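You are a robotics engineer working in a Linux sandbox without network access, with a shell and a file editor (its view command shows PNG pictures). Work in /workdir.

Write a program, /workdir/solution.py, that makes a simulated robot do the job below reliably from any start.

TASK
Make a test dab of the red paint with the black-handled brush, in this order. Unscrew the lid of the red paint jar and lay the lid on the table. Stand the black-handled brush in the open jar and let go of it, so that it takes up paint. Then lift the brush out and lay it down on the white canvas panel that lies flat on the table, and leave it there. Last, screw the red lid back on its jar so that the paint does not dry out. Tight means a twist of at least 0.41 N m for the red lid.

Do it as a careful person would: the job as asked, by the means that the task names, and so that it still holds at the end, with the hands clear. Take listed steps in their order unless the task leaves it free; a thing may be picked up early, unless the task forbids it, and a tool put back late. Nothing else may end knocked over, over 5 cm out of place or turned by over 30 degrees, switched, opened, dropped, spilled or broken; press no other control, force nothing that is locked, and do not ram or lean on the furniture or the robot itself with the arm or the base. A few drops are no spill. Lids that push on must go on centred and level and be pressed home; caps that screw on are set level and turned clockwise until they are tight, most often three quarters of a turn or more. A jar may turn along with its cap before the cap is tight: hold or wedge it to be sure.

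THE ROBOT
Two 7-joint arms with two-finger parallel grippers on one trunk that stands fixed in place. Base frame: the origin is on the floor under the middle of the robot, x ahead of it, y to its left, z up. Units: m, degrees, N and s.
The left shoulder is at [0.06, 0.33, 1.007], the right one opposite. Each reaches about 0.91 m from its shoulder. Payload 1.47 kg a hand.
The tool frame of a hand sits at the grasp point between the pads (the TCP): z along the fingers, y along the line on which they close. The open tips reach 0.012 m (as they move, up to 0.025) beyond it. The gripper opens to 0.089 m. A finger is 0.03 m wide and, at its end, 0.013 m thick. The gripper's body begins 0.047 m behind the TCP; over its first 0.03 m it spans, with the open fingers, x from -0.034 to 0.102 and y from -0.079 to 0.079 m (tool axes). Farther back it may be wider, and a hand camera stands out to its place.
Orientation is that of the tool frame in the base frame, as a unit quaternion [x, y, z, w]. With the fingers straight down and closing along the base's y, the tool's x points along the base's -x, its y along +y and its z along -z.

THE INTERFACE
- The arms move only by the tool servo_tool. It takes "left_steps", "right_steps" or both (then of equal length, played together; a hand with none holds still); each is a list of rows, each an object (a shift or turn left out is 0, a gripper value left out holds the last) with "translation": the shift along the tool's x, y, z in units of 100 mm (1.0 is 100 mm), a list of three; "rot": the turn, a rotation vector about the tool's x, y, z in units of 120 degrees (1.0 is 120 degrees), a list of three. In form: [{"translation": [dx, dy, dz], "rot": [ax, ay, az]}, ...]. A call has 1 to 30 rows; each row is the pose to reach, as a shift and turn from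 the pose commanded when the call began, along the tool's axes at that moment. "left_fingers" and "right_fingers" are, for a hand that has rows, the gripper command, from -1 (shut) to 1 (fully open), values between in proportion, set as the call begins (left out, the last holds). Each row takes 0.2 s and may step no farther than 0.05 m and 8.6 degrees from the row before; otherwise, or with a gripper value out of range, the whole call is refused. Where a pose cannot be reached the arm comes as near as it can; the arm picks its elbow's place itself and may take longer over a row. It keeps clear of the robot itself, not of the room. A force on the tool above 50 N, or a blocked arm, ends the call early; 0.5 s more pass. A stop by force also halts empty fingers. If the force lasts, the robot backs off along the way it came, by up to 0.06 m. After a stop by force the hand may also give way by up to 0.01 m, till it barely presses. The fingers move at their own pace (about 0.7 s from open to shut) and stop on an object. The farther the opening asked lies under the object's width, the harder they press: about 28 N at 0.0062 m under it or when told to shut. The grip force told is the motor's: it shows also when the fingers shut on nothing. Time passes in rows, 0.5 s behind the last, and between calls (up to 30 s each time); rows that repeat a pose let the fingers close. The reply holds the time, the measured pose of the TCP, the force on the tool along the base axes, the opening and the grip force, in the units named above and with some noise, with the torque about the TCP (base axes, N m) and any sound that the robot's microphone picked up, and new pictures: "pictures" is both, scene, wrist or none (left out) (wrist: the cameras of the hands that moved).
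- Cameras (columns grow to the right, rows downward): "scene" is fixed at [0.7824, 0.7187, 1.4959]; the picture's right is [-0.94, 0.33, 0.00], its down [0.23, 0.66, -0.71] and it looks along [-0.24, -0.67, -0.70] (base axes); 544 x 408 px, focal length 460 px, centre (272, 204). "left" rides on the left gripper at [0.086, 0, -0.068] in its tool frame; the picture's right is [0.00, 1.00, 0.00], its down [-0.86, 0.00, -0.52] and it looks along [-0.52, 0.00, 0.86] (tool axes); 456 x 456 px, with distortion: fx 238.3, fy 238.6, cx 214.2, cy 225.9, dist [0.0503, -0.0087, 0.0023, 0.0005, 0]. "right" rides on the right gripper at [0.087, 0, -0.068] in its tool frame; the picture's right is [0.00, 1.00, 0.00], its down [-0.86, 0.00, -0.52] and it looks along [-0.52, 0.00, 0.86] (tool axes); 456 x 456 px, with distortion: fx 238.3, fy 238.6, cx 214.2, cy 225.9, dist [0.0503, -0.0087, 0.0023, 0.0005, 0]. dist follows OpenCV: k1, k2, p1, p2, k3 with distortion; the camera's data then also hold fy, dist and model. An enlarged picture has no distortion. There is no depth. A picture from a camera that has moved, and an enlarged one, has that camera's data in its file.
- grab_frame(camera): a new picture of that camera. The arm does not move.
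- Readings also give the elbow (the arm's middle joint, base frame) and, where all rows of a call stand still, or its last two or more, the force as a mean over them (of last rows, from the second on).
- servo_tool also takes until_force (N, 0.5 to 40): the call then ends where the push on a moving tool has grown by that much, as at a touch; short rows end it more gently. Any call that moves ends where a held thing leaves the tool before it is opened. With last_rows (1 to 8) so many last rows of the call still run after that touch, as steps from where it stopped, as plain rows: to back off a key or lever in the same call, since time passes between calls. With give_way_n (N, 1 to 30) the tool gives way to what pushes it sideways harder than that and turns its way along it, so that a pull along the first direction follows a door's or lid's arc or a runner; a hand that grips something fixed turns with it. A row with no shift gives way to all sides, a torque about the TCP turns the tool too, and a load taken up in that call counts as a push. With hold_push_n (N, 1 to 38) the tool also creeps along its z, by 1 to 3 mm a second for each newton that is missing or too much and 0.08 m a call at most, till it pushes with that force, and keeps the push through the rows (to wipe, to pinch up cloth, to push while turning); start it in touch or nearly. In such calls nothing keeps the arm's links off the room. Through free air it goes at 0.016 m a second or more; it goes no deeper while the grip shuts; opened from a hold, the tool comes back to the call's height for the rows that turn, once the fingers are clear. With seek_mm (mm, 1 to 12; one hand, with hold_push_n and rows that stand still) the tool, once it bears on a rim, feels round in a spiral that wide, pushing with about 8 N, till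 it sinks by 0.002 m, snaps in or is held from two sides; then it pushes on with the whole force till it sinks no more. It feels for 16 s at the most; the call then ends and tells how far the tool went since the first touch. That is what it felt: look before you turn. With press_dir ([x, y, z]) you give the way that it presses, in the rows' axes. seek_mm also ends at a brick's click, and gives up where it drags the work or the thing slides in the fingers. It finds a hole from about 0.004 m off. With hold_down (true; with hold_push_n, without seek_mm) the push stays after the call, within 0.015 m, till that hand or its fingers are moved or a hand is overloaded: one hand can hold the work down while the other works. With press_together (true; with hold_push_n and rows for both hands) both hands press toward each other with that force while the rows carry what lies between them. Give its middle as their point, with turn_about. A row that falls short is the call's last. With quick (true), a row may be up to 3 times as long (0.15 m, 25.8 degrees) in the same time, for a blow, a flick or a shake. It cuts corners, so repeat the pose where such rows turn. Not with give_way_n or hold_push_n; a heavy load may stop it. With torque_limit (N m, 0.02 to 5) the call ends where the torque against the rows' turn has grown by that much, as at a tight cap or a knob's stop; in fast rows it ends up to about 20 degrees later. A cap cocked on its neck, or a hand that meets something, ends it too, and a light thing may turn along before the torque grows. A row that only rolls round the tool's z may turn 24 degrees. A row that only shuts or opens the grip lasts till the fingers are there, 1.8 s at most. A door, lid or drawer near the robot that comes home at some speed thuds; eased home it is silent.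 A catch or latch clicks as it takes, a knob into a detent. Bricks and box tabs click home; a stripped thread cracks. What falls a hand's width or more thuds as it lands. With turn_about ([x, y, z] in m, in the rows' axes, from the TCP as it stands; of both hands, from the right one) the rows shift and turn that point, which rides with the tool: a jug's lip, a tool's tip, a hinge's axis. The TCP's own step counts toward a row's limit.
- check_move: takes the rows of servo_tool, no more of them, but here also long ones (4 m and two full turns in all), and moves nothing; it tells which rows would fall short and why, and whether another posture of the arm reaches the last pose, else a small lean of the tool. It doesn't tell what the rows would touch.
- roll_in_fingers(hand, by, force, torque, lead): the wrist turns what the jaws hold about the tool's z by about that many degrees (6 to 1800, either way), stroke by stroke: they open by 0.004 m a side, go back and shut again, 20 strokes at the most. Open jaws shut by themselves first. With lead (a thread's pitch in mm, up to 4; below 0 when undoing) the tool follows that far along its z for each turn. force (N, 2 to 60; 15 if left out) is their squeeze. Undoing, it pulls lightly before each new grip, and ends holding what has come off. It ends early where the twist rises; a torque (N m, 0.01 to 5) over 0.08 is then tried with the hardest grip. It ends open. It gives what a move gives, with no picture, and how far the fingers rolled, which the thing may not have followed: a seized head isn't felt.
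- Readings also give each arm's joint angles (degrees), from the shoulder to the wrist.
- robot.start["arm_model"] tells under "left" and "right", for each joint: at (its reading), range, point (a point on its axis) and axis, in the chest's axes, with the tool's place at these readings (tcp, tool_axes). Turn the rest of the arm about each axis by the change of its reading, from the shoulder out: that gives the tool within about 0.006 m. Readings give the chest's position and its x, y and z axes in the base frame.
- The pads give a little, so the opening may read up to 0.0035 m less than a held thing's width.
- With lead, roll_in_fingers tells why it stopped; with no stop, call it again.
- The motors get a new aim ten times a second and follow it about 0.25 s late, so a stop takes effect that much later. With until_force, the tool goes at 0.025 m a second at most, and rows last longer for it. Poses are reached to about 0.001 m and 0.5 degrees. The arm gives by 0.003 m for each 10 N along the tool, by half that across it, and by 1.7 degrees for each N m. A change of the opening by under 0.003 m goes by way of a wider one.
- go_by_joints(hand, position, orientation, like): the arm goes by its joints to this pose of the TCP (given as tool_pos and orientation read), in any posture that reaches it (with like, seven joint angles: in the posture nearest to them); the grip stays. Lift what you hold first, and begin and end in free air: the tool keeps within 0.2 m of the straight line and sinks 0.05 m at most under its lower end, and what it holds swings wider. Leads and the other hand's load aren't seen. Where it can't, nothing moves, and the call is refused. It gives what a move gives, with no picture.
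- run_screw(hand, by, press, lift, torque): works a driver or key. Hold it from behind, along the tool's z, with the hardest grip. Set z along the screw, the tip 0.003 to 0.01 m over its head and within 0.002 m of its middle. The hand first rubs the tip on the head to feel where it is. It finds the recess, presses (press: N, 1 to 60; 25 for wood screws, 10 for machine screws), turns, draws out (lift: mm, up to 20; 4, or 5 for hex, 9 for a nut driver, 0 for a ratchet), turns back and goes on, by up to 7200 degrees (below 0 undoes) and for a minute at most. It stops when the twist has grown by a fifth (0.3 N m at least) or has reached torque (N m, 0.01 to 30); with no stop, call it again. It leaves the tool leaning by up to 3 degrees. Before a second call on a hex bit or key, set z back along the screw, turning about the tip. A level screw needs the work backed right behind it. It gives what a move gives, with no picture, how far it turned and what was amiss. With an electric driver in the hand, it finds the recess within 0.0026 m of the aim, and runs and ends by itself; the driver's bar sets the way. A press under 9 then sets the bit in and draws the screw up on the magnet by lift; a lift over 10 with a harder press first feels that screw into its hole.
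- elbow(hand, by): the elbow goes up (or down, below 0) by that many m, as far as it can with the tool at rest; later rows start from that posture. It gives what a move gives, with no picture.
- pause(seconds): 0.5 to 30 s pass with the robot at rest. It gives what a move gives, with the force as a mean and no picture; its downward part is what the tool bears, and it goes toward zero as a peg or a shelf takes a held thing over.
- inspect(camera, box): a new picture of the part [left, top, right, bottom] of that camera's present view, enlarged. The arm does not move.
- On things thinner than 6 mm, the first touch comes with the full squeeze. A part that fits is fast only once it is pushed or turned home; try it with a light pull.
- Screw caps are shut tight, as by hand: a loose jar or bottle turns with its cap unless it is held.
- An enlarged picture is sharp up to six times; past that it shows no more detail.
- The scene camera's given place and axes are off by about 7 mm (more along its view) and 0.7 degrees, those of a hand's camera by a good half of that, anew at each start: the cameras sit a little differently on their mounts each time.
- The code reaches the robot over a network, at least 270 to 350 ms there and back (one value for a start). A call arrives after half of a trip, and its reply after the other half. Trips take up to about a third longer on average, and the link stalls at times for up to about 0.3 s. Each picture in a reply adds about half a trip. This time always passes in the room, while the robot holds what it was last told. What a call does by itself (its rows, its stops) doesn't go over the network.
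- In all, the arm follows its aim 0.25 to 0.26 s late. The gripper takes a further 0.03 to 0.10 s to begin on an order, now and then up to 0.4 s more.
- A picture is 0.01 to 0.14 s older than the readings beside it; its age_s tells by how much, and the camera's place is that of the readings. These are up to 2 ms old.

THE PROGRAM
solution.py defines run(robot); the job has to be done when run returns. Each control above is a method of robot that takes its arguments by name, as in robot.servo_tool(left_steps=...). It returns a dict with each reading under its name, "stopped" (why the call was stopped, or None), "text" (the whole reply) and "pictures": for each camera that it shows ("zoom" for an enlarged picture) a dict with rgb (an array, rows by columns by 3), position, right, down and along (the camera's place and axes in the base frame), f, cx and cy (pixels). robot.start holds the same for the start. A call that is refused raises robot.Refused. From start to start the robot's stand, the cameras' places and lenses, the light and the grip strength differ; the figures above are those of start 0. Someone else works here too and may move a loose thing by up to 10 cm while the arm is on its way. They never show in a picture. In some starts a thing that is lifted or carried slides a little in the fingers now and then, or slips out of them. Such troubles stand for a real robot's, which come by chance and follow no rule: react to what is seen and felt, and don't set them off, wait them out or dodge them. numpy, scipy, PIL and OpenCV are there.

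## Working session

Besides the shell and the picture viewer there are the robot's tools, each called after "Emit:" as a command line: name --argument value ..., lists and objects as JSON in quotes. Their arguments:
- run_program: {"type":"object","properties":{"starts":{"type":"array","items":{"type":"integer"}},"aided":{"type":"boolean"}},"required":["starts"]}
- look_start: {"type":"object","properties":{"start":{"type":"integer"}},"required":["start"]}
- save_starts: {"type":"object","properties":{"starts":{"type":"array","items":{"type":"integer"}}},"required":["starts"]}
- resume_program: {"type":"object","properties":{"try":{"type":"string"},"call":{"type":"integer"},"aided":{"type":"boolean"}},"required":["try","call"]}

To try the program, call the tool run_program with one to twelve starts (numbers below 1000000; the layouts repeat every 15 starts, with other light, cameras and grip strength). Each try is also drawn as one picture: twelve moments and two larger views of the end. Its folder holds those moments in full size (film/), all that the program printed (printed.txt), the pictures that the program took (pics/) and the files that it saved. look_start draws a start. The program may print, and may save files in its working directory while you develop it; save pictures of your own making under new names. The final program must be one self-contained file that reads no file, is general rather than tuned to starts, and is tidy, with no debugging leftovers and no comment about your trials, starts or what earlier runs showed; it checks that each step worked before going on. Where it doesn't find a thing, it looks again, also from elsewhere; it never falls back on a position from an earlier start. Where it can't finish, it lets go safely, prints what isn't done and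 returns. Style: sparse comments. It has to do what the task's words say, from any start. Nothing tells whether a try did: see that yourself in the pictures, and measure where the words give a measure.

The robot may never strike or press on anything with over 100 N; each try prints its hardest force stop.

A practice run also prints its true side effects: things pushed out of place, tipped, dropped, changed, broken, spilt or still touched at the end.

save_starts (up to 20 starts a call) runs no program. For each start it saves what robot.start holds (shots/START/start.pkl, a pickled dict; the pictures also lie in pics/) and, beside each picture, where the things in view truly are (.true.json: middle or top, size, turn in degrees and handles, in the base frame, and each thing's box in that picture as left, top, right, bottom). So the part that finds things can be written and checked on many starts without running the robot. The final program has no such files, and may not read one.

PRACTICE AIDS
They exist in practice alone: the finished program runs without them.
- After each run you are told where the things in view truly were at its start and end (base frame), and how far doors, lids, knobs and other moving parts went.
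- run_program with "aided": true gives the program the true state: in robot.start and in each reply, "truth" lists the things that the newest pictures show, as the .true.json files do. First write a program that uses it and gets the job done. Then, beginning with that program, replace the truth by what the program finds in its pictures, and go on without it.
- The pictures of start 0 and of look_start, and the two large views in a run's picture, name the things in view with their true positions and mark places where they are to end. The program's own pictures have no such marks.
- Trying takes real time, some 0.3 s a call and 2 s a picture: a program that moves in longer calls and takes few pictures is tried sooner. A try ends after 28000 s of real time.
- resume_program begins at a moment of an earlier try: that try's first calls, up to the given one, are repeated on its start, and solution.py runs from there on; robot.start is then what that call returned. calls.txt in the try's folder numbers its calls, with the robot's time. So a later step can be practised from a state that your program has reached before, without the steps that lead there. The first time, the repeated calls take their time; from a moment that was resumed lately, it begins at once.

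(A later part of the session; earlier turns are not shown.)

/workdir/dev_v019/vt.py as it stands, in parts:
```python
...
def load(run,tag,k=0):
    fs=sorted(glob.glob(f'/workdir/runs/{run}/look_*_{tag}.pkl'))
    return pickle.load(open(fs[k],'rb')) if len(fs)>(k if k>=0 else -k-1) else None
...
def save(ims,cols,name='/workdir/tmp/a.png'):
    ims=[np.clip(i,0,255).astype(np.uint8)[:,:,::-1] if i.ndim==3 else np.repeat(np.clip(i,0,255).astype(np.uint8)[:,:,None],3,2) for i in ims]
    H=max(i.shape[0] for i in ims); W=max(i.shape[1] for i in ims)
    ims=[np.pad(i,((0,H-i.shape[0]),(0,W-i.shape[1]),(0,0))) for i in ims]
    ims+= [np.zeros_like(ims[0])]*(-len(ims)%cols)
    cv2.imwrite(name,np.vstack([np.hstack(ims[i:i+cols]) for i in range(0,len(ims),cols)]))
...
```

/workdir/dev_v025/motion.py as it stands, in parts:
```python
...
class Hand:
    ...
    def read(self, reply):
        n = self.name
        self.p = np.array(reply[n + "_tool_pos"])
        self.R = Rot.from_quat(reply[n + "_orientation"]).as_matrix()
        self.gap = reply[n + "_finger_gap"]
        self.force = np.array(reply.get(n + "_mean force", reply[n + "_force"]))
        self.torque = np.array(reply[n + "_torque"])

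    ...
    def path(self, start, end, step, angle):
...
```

View /workdir/runs/028_start64/film.png

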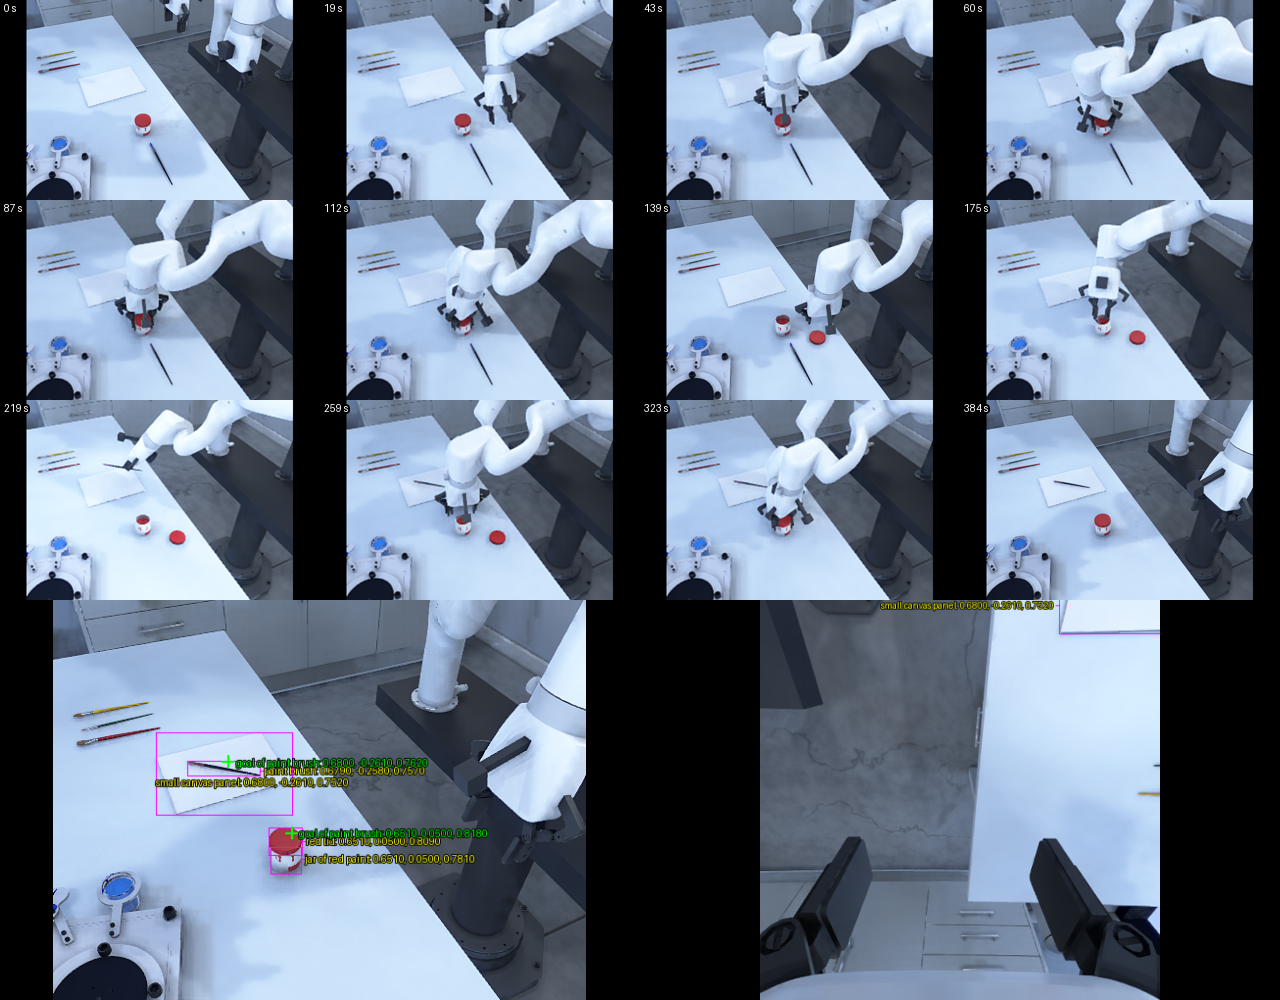

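```bash
cd /workdir; ls runs/028_start64 runs/028_start64/film; ls runs/028_start64/pics | wc -l
```

```text
runs/028_start64:
calls.txt
film
film.png
pics
printed.txt
solution.py

runs/028_start64/film:
00_0s.png
01_19s.png
02_43s.png
03_60s.png
04_87s.png
05_112s.png
06_139s.png
07_175s.png
08_219s.png
09_259s.png
10_323s.png
11_384s.png
138
```

```bash
cd /workdir && cat > dev/check.py <<'E'
import sys,glob,json,numpy as np
from PIL import Image, ImageDraw
runs=sorted(glob.glob('runs/'+sys.argv[1]))
W=210
out=Image.new('RGB',(W*6,(W+130)*((len(runs)+5)//6)))
for i,r in enumerate(runs):
    sc=sorted(p for p in glob.glob(r+'/pics/*scene.png') if '/000_' not in p)
    a=Image.open(sc[-1]).convert('RGB'); e=Image.open(sorted(glob.glob(r+'/film/*.png'))[-1]).convert('RGB')
    v=np.asarray(e).astype(float); red=(v[...,0]>1.7*v[...,1])&(v[...,0]>90); red[:170]=0; red[:,:120]=0
    y,x=[np.median(k) for k in np.nonzero(red)]
    X,Y=(i%6)*W,(i//6)*(W+130)
    out.paste(a.crop((x-50,y-35,x+110,y+64)).resize((W,130),Image.LANCZOS),(X,Y))
    out.paste(e.crop((x-135,y-135,x+50,y+50)).resize((W,W),Image.LANCZOS),(X,Y+130))
    ImageDraw.Draw(out).text((X+3,Y+3),r.split('start')[1],fill='yellow')
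out.save('tmp/check.png')
E
python3 dev/check.py '028_*'; ls runs/028_start64/pics | grep scene
```

```text
000_scene.json
000_scene.png
002_scene.json
002_scene.png
010_scene.json
010_scene.png
112_scene.json
112_scene.png
142_scene.json
142_scene.png
```

View /workdir/tmp/check.png

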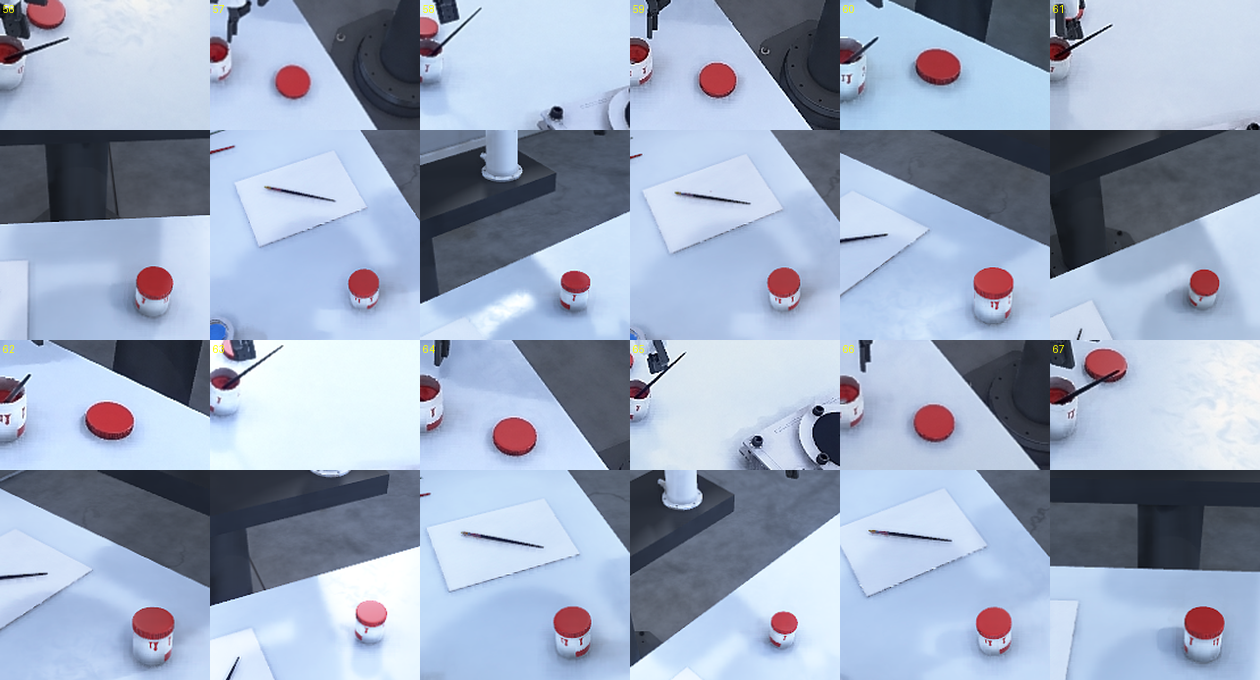

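```bash
cd /workdir && ls runs/028_start64/pics | grep png | tr '\n' ' '; cat > dev/check.py <<'E'
import sys,glob,json,os,numpy as np
from PIL import Image, ImageDraw
runs=sorted(glob.glob('runs/'+sys.argv[1]))
W=210
out=Image.new('RGB',(W*6,2*W*((len(runs)+5)//6)))
num=lambda p:int(os.path.basename(p).split('_')[0])
for i,r in enumerate(runs):
    last=max(num(p) for p in glob.glob(r+'/pics/*scene.png'))
    lefts=sorted(p for p in glob.glob(r+'/pics/*left.png'))
    dab=sorted(num(p) for p in glob.glob(r+'/pics/*scene.png'))
    X,Y=(i%6)*W,(i//6)*2*W
    # first left picture after the scene picture of the dab step; last one taken over the panel
    def pos(p): return json.load(open(p[:-3]+'json'))
    over=[p for p in lefts if pos(p)['position'][1]<0.0 and num(p)>80]
    s=max(n for n in dab if n<num(over[0]))
    a=next(p for p in lefts if num(p)>s)
    out.paste(Image.open(a).convert('RGB').crop((60,60,380,380)).resize((W,W),Image.LANCZOS),(X,Y))
    out.paste(Image.open(over[-1]).convert('RGB').crop((70,20,370,320)).resize((W,W),Image.LANCZOS),(X,Y+W))
    ImageDraw.Draw(out).text((X+3,Y+3),r.split('start')[1],fill='red')
out.save('tmp/check.png')
E
python3 dev/check.py '028_*'
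```

```text
000_left.png 000_right.png 000_scene.png 002_scene.png 003_zoom.png 005_left.png 006_zoom.png 009_left.png 010_scene.png 014_left.png 015_zoom.png 021_left.png 022_zoom.png 025_left.png 026_zoom.png 030_left.png 031_zoom.png 034_left.png 035_zoom.png 042_left.png 043_zoom.png 046_left.png 047_zoom.png 062_left.png 063_zoom.png 072_left.png 073_zoom.png 084_left.png 085_zoom.png 103_left.png 104_zoom.png 112_scene.png 114_left.png 118_left.png 128_left.png 129_zoom.png 130_left.png 140_left.png 141_zoom.png 142_scene.png 145_left.png 149_left.png 150_zoom.png 160_left.png 161_left.png 171_left.png 172_left.png 175_left.png 176_zoom.png 180_left.png 181_zoom.png 184_left.png 185_zoom.png 188_left.png 189_zoom.png 196_left.png 197_zoom.png 200_left.png 201_zoom.png 208_left.png 209_zoom.png 219_left.png 220_zoom.png 229_left.png 230_zoom.png 239_left.png 240_zoom.png 249_left.png 250_zoom.png 
```

View /workdir/tmp/check.png

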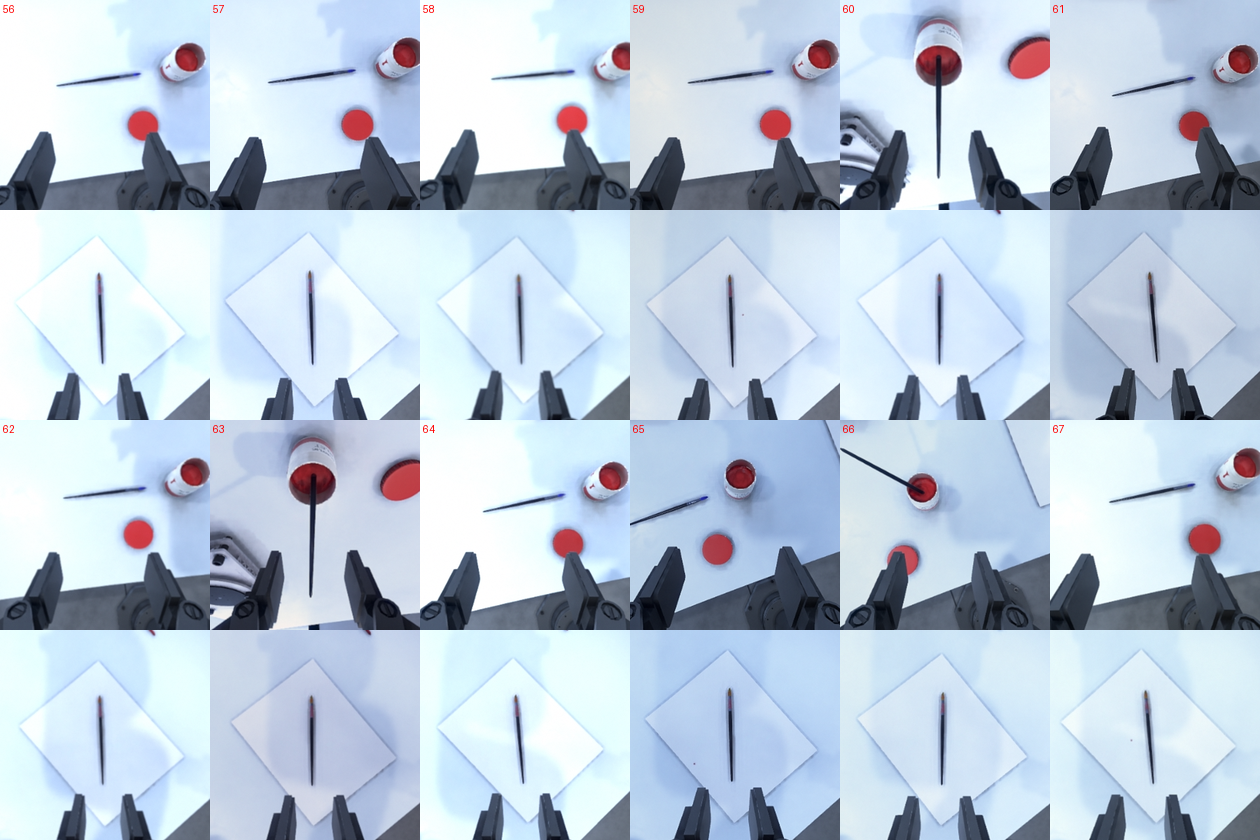

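```bash
cd /workdir && python3 - <<'E'
s=open('dev/check.py').read()
s=s.replace("""    s=max(n for n in dab if n<num(over[0]))
    a=next(p for p in lefts if num(p)>s)
""","""    a=[p for p in lefts if num(p)<last][-1]
""")
open('dev/check.py','w').write(s)
E
python3 dev/check.py '028_*'; python3 -c "
from PIL import Image
a=Image.open('/workdir/tmp/check.png'); o=Image.new('RGB',(1260,420)); o.paste(a.crop((0,0,1260,210)),(0,0)); o.paste(a.crop((0,420,1260,630)),(0,210)); o.save('/workdir/tmp/check2.png')"
```

```text
(no output)
```

View /workdir/tmp/check2.png

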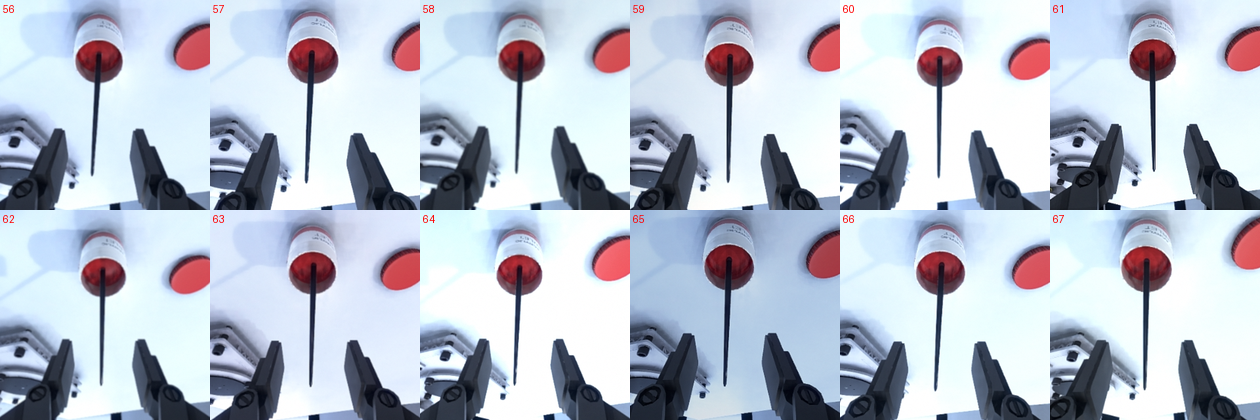

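Emit:
run_program --starts '[104,219,333,1458,2762,9081,15173,48290,137406,384511,702948,915637]'

```text
start 104: the program ran to its end; ended at 343 s after 219 calls; force stops 0; side effects: none; picture: runs/029_start104/film.png
truly, at the start (base frame, m): jar of red paint middle [0.65, 0.1, 0.781], turned -90.0 degrees; paint brush middle [0.65, 0.25, 0.753], turned -90.0 degrees; small canvas panel middle [0.68, -0.21, 0.752], turned -90.0 degrees; red lid middle [0.65, 0.1, 0.809], turned -90.0 degrees
truly, at the end (base frame, m): jar of red paint middle [0.648, 0.098, 0.781], turned -80.0 degrees; paint brush middle [0.68, -0.209, 0.757], turned -39.0 degrees; small canvas panel middle [0.68, -0.21, 0.752], turned -90.0 degrees; red lid middle [0.648, 0.098, 0.809], turned -87.0 degrees
truly, parts that move: black turntable turns from 0 (shut) to 360 (open) degrees: -0 at the start, -0 to -0 on the way, -0 at the end
Done. The lid is tight, with a twist of 0.64 N m.

start 219: the program ran to its end; ended at 358 s after 233 calls; force stops 0; side effects: none; picture: runs/029_start219/film.png
truly, at the start (base frame, m): jar of red paint middle [0.65, 0.15, 0.781], turned -90.0 degrees; paint brush middle [0.65, 0.3, 0.753], turned -90.0 degrees; small canvas panel middle [0.68, -0.16, 0.752], turned -90.0 degrees; red lid middle [0.65, 0.15, 0.809], turned -90.0 degrees
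truly, at the end (base frame, m): jar of red paint middle [0.653, 0.143, 0.781], turned -80.0 degrees; paint brush middle [0.676, -0.163, 0.757], turned -39.0 degrees; small canvas panel middle [0.68, -0.161, 0.752], turned -90.0 degrees; red lid middle [0.653, 0.143, 0.809], turned -91.0 degrees
truly, parts that move: black turntable turns from 0 (shut) to 360 (open) degrees: -0 at the start, -0 to -0 on the way, -0 at the end
Done. The lid is tight, with a twist of 0.65 N m.

start 333: the program ran to its end; ended at 375 s after 224 calls; force stops 0; side effects: none; picture: runs/029_start333/film.png
truly, at the start (base frame, m): jar of red paint middle [0.65, 0.15, 0.781], turned -90.0 degrees; paint brush middle [0.65, 0.3, 0.753], turned -90.0 degrees; small canvas panel middle [0.68, -0.16, 0.752], turned -90.0 degrees; red lid middle [0.65, 0.15, 0.809], turned -90.0 degrees
truly, at the end (base frame, m): jar of red paint middle [0.649, 0.15, 0.781], turned -80.0 degrees; paint brush middle [0.682, -0.159, 0.757], turned -38.0 degrees; small canvas panel middle [0.68, -0.16, 0.752], turned -90.0 degrees; red lid middle [0.649, 0.15, 0.809], turned -91.0 degrees
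truly, parts that move: black turntable turns from 0 (shut) to 360 (open) degrees: -0 at the start, -0 to -0 on the way, -0 at the end
Done. The lid is tight, with a twist of 0.62 N m.

start 1458: the program ran to its end; ended at 371 s after 234 calls; force stops 0; side effects: none; picture: runs/029_start1458/film.png
truly, at the start (base frame, m): jar of red paint middle [0.65, 0.15, 0.781], turned -90.0 degrees; paint brush middle [0.65, 0.3, 0.753], turned -90.0 degrees; small canvas panel middle [0.68, -0.16, 0.752], turned -90.0 degrees; red lid middle [0.65, 0.15, 0.809], turned -90.0 degrees
truly, at the end (base frame, m): jar of red paint middle [0.651, 0.146, 0.781], turned -80.0 degrees; paint brush middle [0.679, -0.16, 0.757], turned -38.0 degrees; small canvas panel middle [0.681, -0.16, 0.752], turned -90.0 degrees; red lid middle [0.651, 0.146, 0.809], turned -88.0 degrees
truly, parts that move: black turntable turns from 0 (shut) to 360 (open) degrees: -0 at the start, -0 to -0 on the way, -0 at the end
Done. The lid is tight, with a twist of 0.59 N m.

start 2762: the program ran to its end; ended at 362 s after 229 calls; force stops 0; side effects: none; picture: runs/029_start2762/film.png
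truly, at the start (base frame, m): jar of red paint middle [0.65, 0.1, 0.781], turned -90.0 degrees; paint brush middle [0.65, 0.25, 0.753], turned -90.0 degrees; small canvas panel middle [0.68, -0.21, 0.752], turned -90.0 degrees; red lid middle [0.65, 0.1, 0.809], turned -90.0 degrees
truly, at the end (base frame, m): jar of red paint middle [0.648, 0.093, 0.781], turned -80.0 degrees; paint brush middle [0.681, -0.208, 0.757], turned -39.0 degrees; small canvas panel middle [0.681, -0.21, 0.752], turned -90.0 degrees; red lid middle [0.648, 0.093, 0.809], turned -91.0 degrees
truly, parts that move: black turntable turns from 0 (shut) to 360 (open) degrees: -0 at the start, -0 to -0 on the way, -0 at the end
Done. The lid is tight, with a twist of 0.61 N m.

start 9081: the program ran to its end; ended at 352 s after 226 calls; force stops 0; side effects: none; picture: runs/029_start9081/film.png
truly, at the start (base frame, m): jar of red paint middle [0.65, 0.15, 0.781], turned -90.0 degrees; paint brush middle [0.65, 0.3, 0.753], turned -90.0 degrees; small canvas panel middle [0.68, -0.16, 0.752], turned -90.0 degrees; red lid middle [0.65, 0.15, 0.809], turned -90.0 degrees
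truly, at the end (base frame, m): jar of red paint middle [0.65, 0.146, 0.781], turned -80.0 degrees; paint brush middle [0.679, -0.162, 0.757], turned -39.0 degrees; small canvas panel middle [0.68, -0.16, 0.752], turned -90.0 degrees; red lid middle [0.65, 0.146, 0.809], turned -91.0 degrees
truly, parts that move: black turntable turns from 0 (shut) to 360 (open) degrees: -0 at the start, -0 to -0 on the way, -0 at the end
Done. The lid is tight, with a twist of 0.60 N m.

start 15173: the program ran to its end; ended at 362 s after 234 calls; force stops 0; side effects: none; picture: runs/029_start15173/film.png
truly, at the start (base frame, m): jar of red paint middle [0.65, 0.1, 0.781], turned -90.0 degrees; paint brush middle [0.65, 0.25, 0.753], turned -90.0 degrees; small canvas panel middle [0.68, -0.21, 0.752], turned -90.0 degrees; red lid middle [0.65, 0.1, 0.809], turned -90.0 degrees
truly, at the end (base frame, m): jar of red paint middle [0.652, 0.099, 0.781], turned -80.0 degrees; paint brush middle [0.679, -0.211, 0.757], turned -39.0 degrees; small canvas panel middle [0.68, -0.211, 0.752], turned -90.0 degrees; red lid middle [0.652, 0.099, 0.809], turned -89.0 degrees
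truly, parts that move: black turntable turns from 0 (shut) to 360 (open) degrees: -0 at the start, -0 to -0 on the way, -0 at the end
Done. The lid is tight, with a twist of 0.61 N m.

start 48290: the program ran to its end; ended at 374 s after 225 calls; force stops 0; side effects: none; picture: runs/029_start48290/film.png
truly, at the start (base frame, m): jar of red paint middle [0.65, 0.1, 0.781], turned -90.0 degrees; paint brush middle [0.65, 0.25, 0.753], turned -90.0 degrees; small canvas panel middle [0.68, -0.21, 0.752], turned -90.0 degrees; red lid middle [0.65, 0.1, 0.809], turned -90.0 degrees
truly, at the end (base frame, m): jar of red paint middle [0.65, 0.097, 0.781], turned -80.0 degrees; paint brush middle [0.678, -0.212, 0.757], turned -39.0 degrees; small canvas panel middle [0.68, -0.21, 0.752], turned -90.0 degrees; red lid middle [0.65, 0.097, 0.809], turned -86.0 degrees
truly, parts that move: black turntable turns from 0 (shut) to 360 (open) degrees: -0 at the start, -0 to -0 on the way, -0 at the end
Done. The lid is tight, with a twist of 0.60 N m.

start 137406: the program ran to its end; ended at 380 s after 237 calls; force stops 0; side effects: none; picture: runs/029_start137406/film.png
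truly, at the start (base frame, m): jar of red paint middle [0.65, 0.15, 0.781], turned -90.0 degrees; paint brush middle [0.65, 0.3, 0.753], turned -90.0 degrees; small canvas panel middle [0.68, -0.16, 0.752], turned -90.0 degrees; red lid middle [0.65, 0.15, 0.809], turned -90.0 degrees
truly, at the end (base frame, m): jar of red paint middle [0.65, 0.148, 0.781], turned -80.0 degrees; paint brush middle [0.679, -0.161, 0.757], turned -39.0 degrees; small canvas panel middle [0.68, -0.16, 0.752], turned -90.0 degrees; red lid middle [0.65, 0.148, 0.809], turned -88.0 degrees
truly, parts that move: black turntable turns from 0 (shut) to 360 (open) degrees: -0 at the start, -0 to -0 on the way, -0 at the end
Done. The lid is tight, with a twist of 0.59 N m.

start 384511: the program ran to its end; ended at 358 s after 225 calls; force stops 0; side effects: none; picture: runs/029_start384511/film.png
truly, at the start (base frame, m): jar of red paint middle [0.65, 0.05, 0.781], turned -90.0 degrees; paint brush middle [0.65, 0.2, 0.753], turned -90.0 degrees; small canvas panel middle [0.68, -0.26, 0.752], turned -90.0 degrees; red lid middle [0.65, 0.05, 0.809], turned -90.0 degrees
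truly, at the end (base frame, m): jar of red paint middle [0.65, 0.046, 0.781], turned -80.0 degrees; paint brush middle [0.675, -0.257, 0.757], turned -39.0 degrees; small canvas panel middle [0.68, -0.26, 0.752], turned -90.0 degrees; red lid middle [0.65, 0.046, 0.809], turned -88.0 degrees
truly, parts that move: black turntable turns from 0 (shut) to 360 (open) degrees: -0 at the start, -0 to -0 on the way, -0 at the end
Done. The lid is tight, with a twist of 0.59 N m.

start 702948: the program ran to its end; ended at 368 s after 231 calls; force stops 0; side effects: none; picture: runs/029_start702948/film.png
truly, at the start (base frame, m): jar of red paint middle [0.65, 0.15, 0.781], turned -90.0 degrees; paint brush middle [0.65, 0.3, 0.753], turned -90.0 degrees; small canvas panel middle [0.68, -0.16, 0.752], turned -90.0 degrees; red lid middle [0.65, 0.15, 0.809], turned -90.0 degrees
truly, at the end (base frame, m): jar of red paint middle [0.651, 0.149, 0.781], turned -79.0 degrees; paint brush middle [0.682, -0.16, 0.757], turned -39.0 degrees; small canvas panel middle [0.681, -0.159, 0.752], turned -90.0 degrees; red lid middle [0.651, 0.149, 0.809], turned -92.0 degrees
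truly, parts that move: black turntable turns from 0 (shut) to 360 (open) degrees: -0 at the start, -0 to -0 on the way, -0 at the end
Done. The lid is tight, with a twist of 0.64 N m.

start 915637: the program ran to its end; ended at 381 s after 235 calls; force stops 0; side effects: none; picture: runs/029_start915637/film.png
truly, at the start (base frame, m): jar of red paint middle [0.65, 0.05, 0.781], turned -90.0 degrees; paint brush middle [0.65, 0.2, 0.753], turned -90.0 degrees; small canvas panel middle [0.68, -0.26, 0.752], turned -90.0 degrees; red lid middle [0.65, 0.05, 0.809], turned -90.0 degrees
truly, at the end (base frame, m): jar of red paint middle [0.648, 0.046, 0.781], turned -80.0 degrees; paint brush middle [0.673, -0.254, 0.757], turned -39.0 degrees; small canvas panel middle [0.68, -0.261, 0.752], turned -90.0 degrees; red lid middle [0.648, 0.046, 0.809], turned -93.0 degrees
truly, parts that move: black turntable turns from 0 (shut) to 360 (open) degrees: -0 at the start, -0 to -0 on the way, -0 at the end
Done. The lid is tight, with a twist of 0.68 N m.
```

```bash
cd /workdir; python3 dev/check.py '029_*'; cmp solution.py runs/029_start104/solution.py && cmp solution.py runs/028_start56/solution.py && echo same; cat runs/02[89]_*/printed.txt | grep -v "^Done" | sort | uniq -c; grep -nE "open\(|import " solution.py
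```

```text
same
2:from collections import namedtuple
3:from functools import cached_property
5:import cv2
6:import numpy as np
7:from scipy import ndimage
8:from scipy.optimize import least_squares
9:from scipy.spatial.transform import Rotation as Rot
```

View /workdir/tmp/check.png

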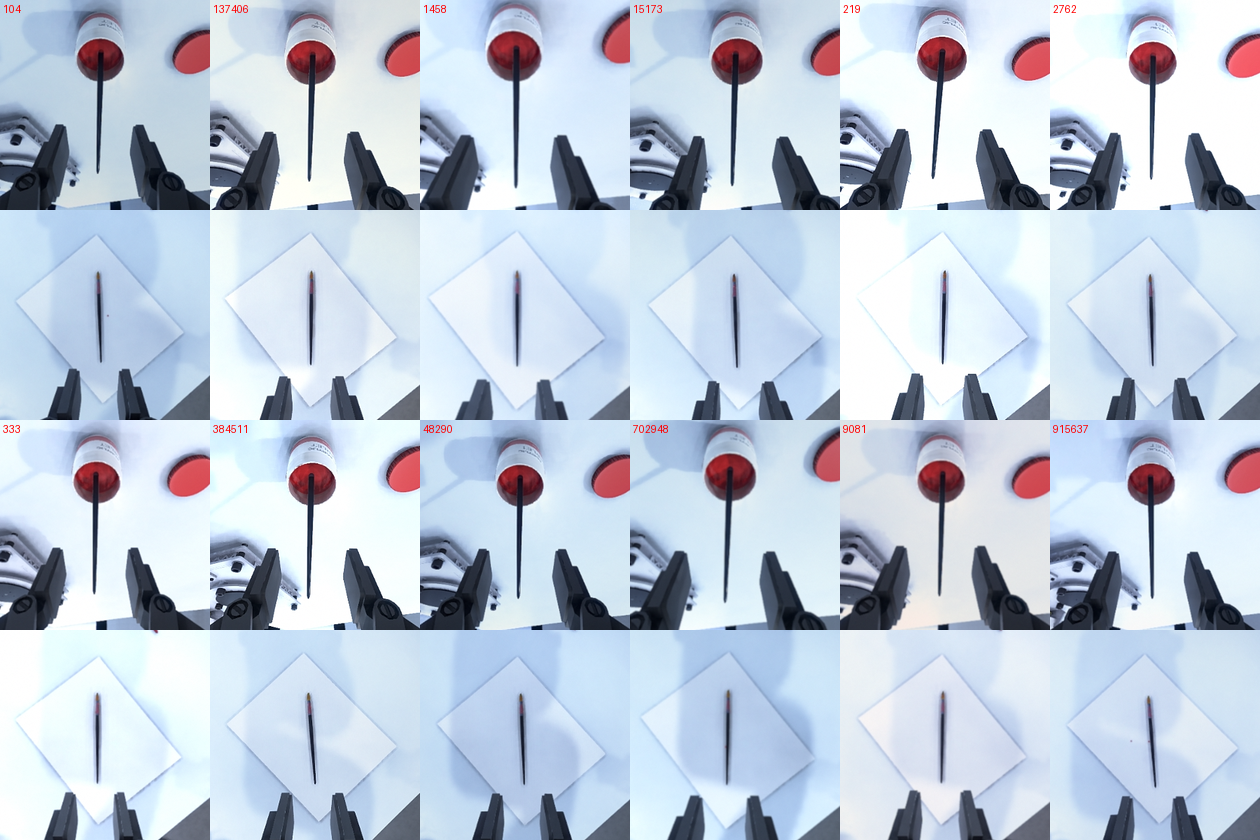

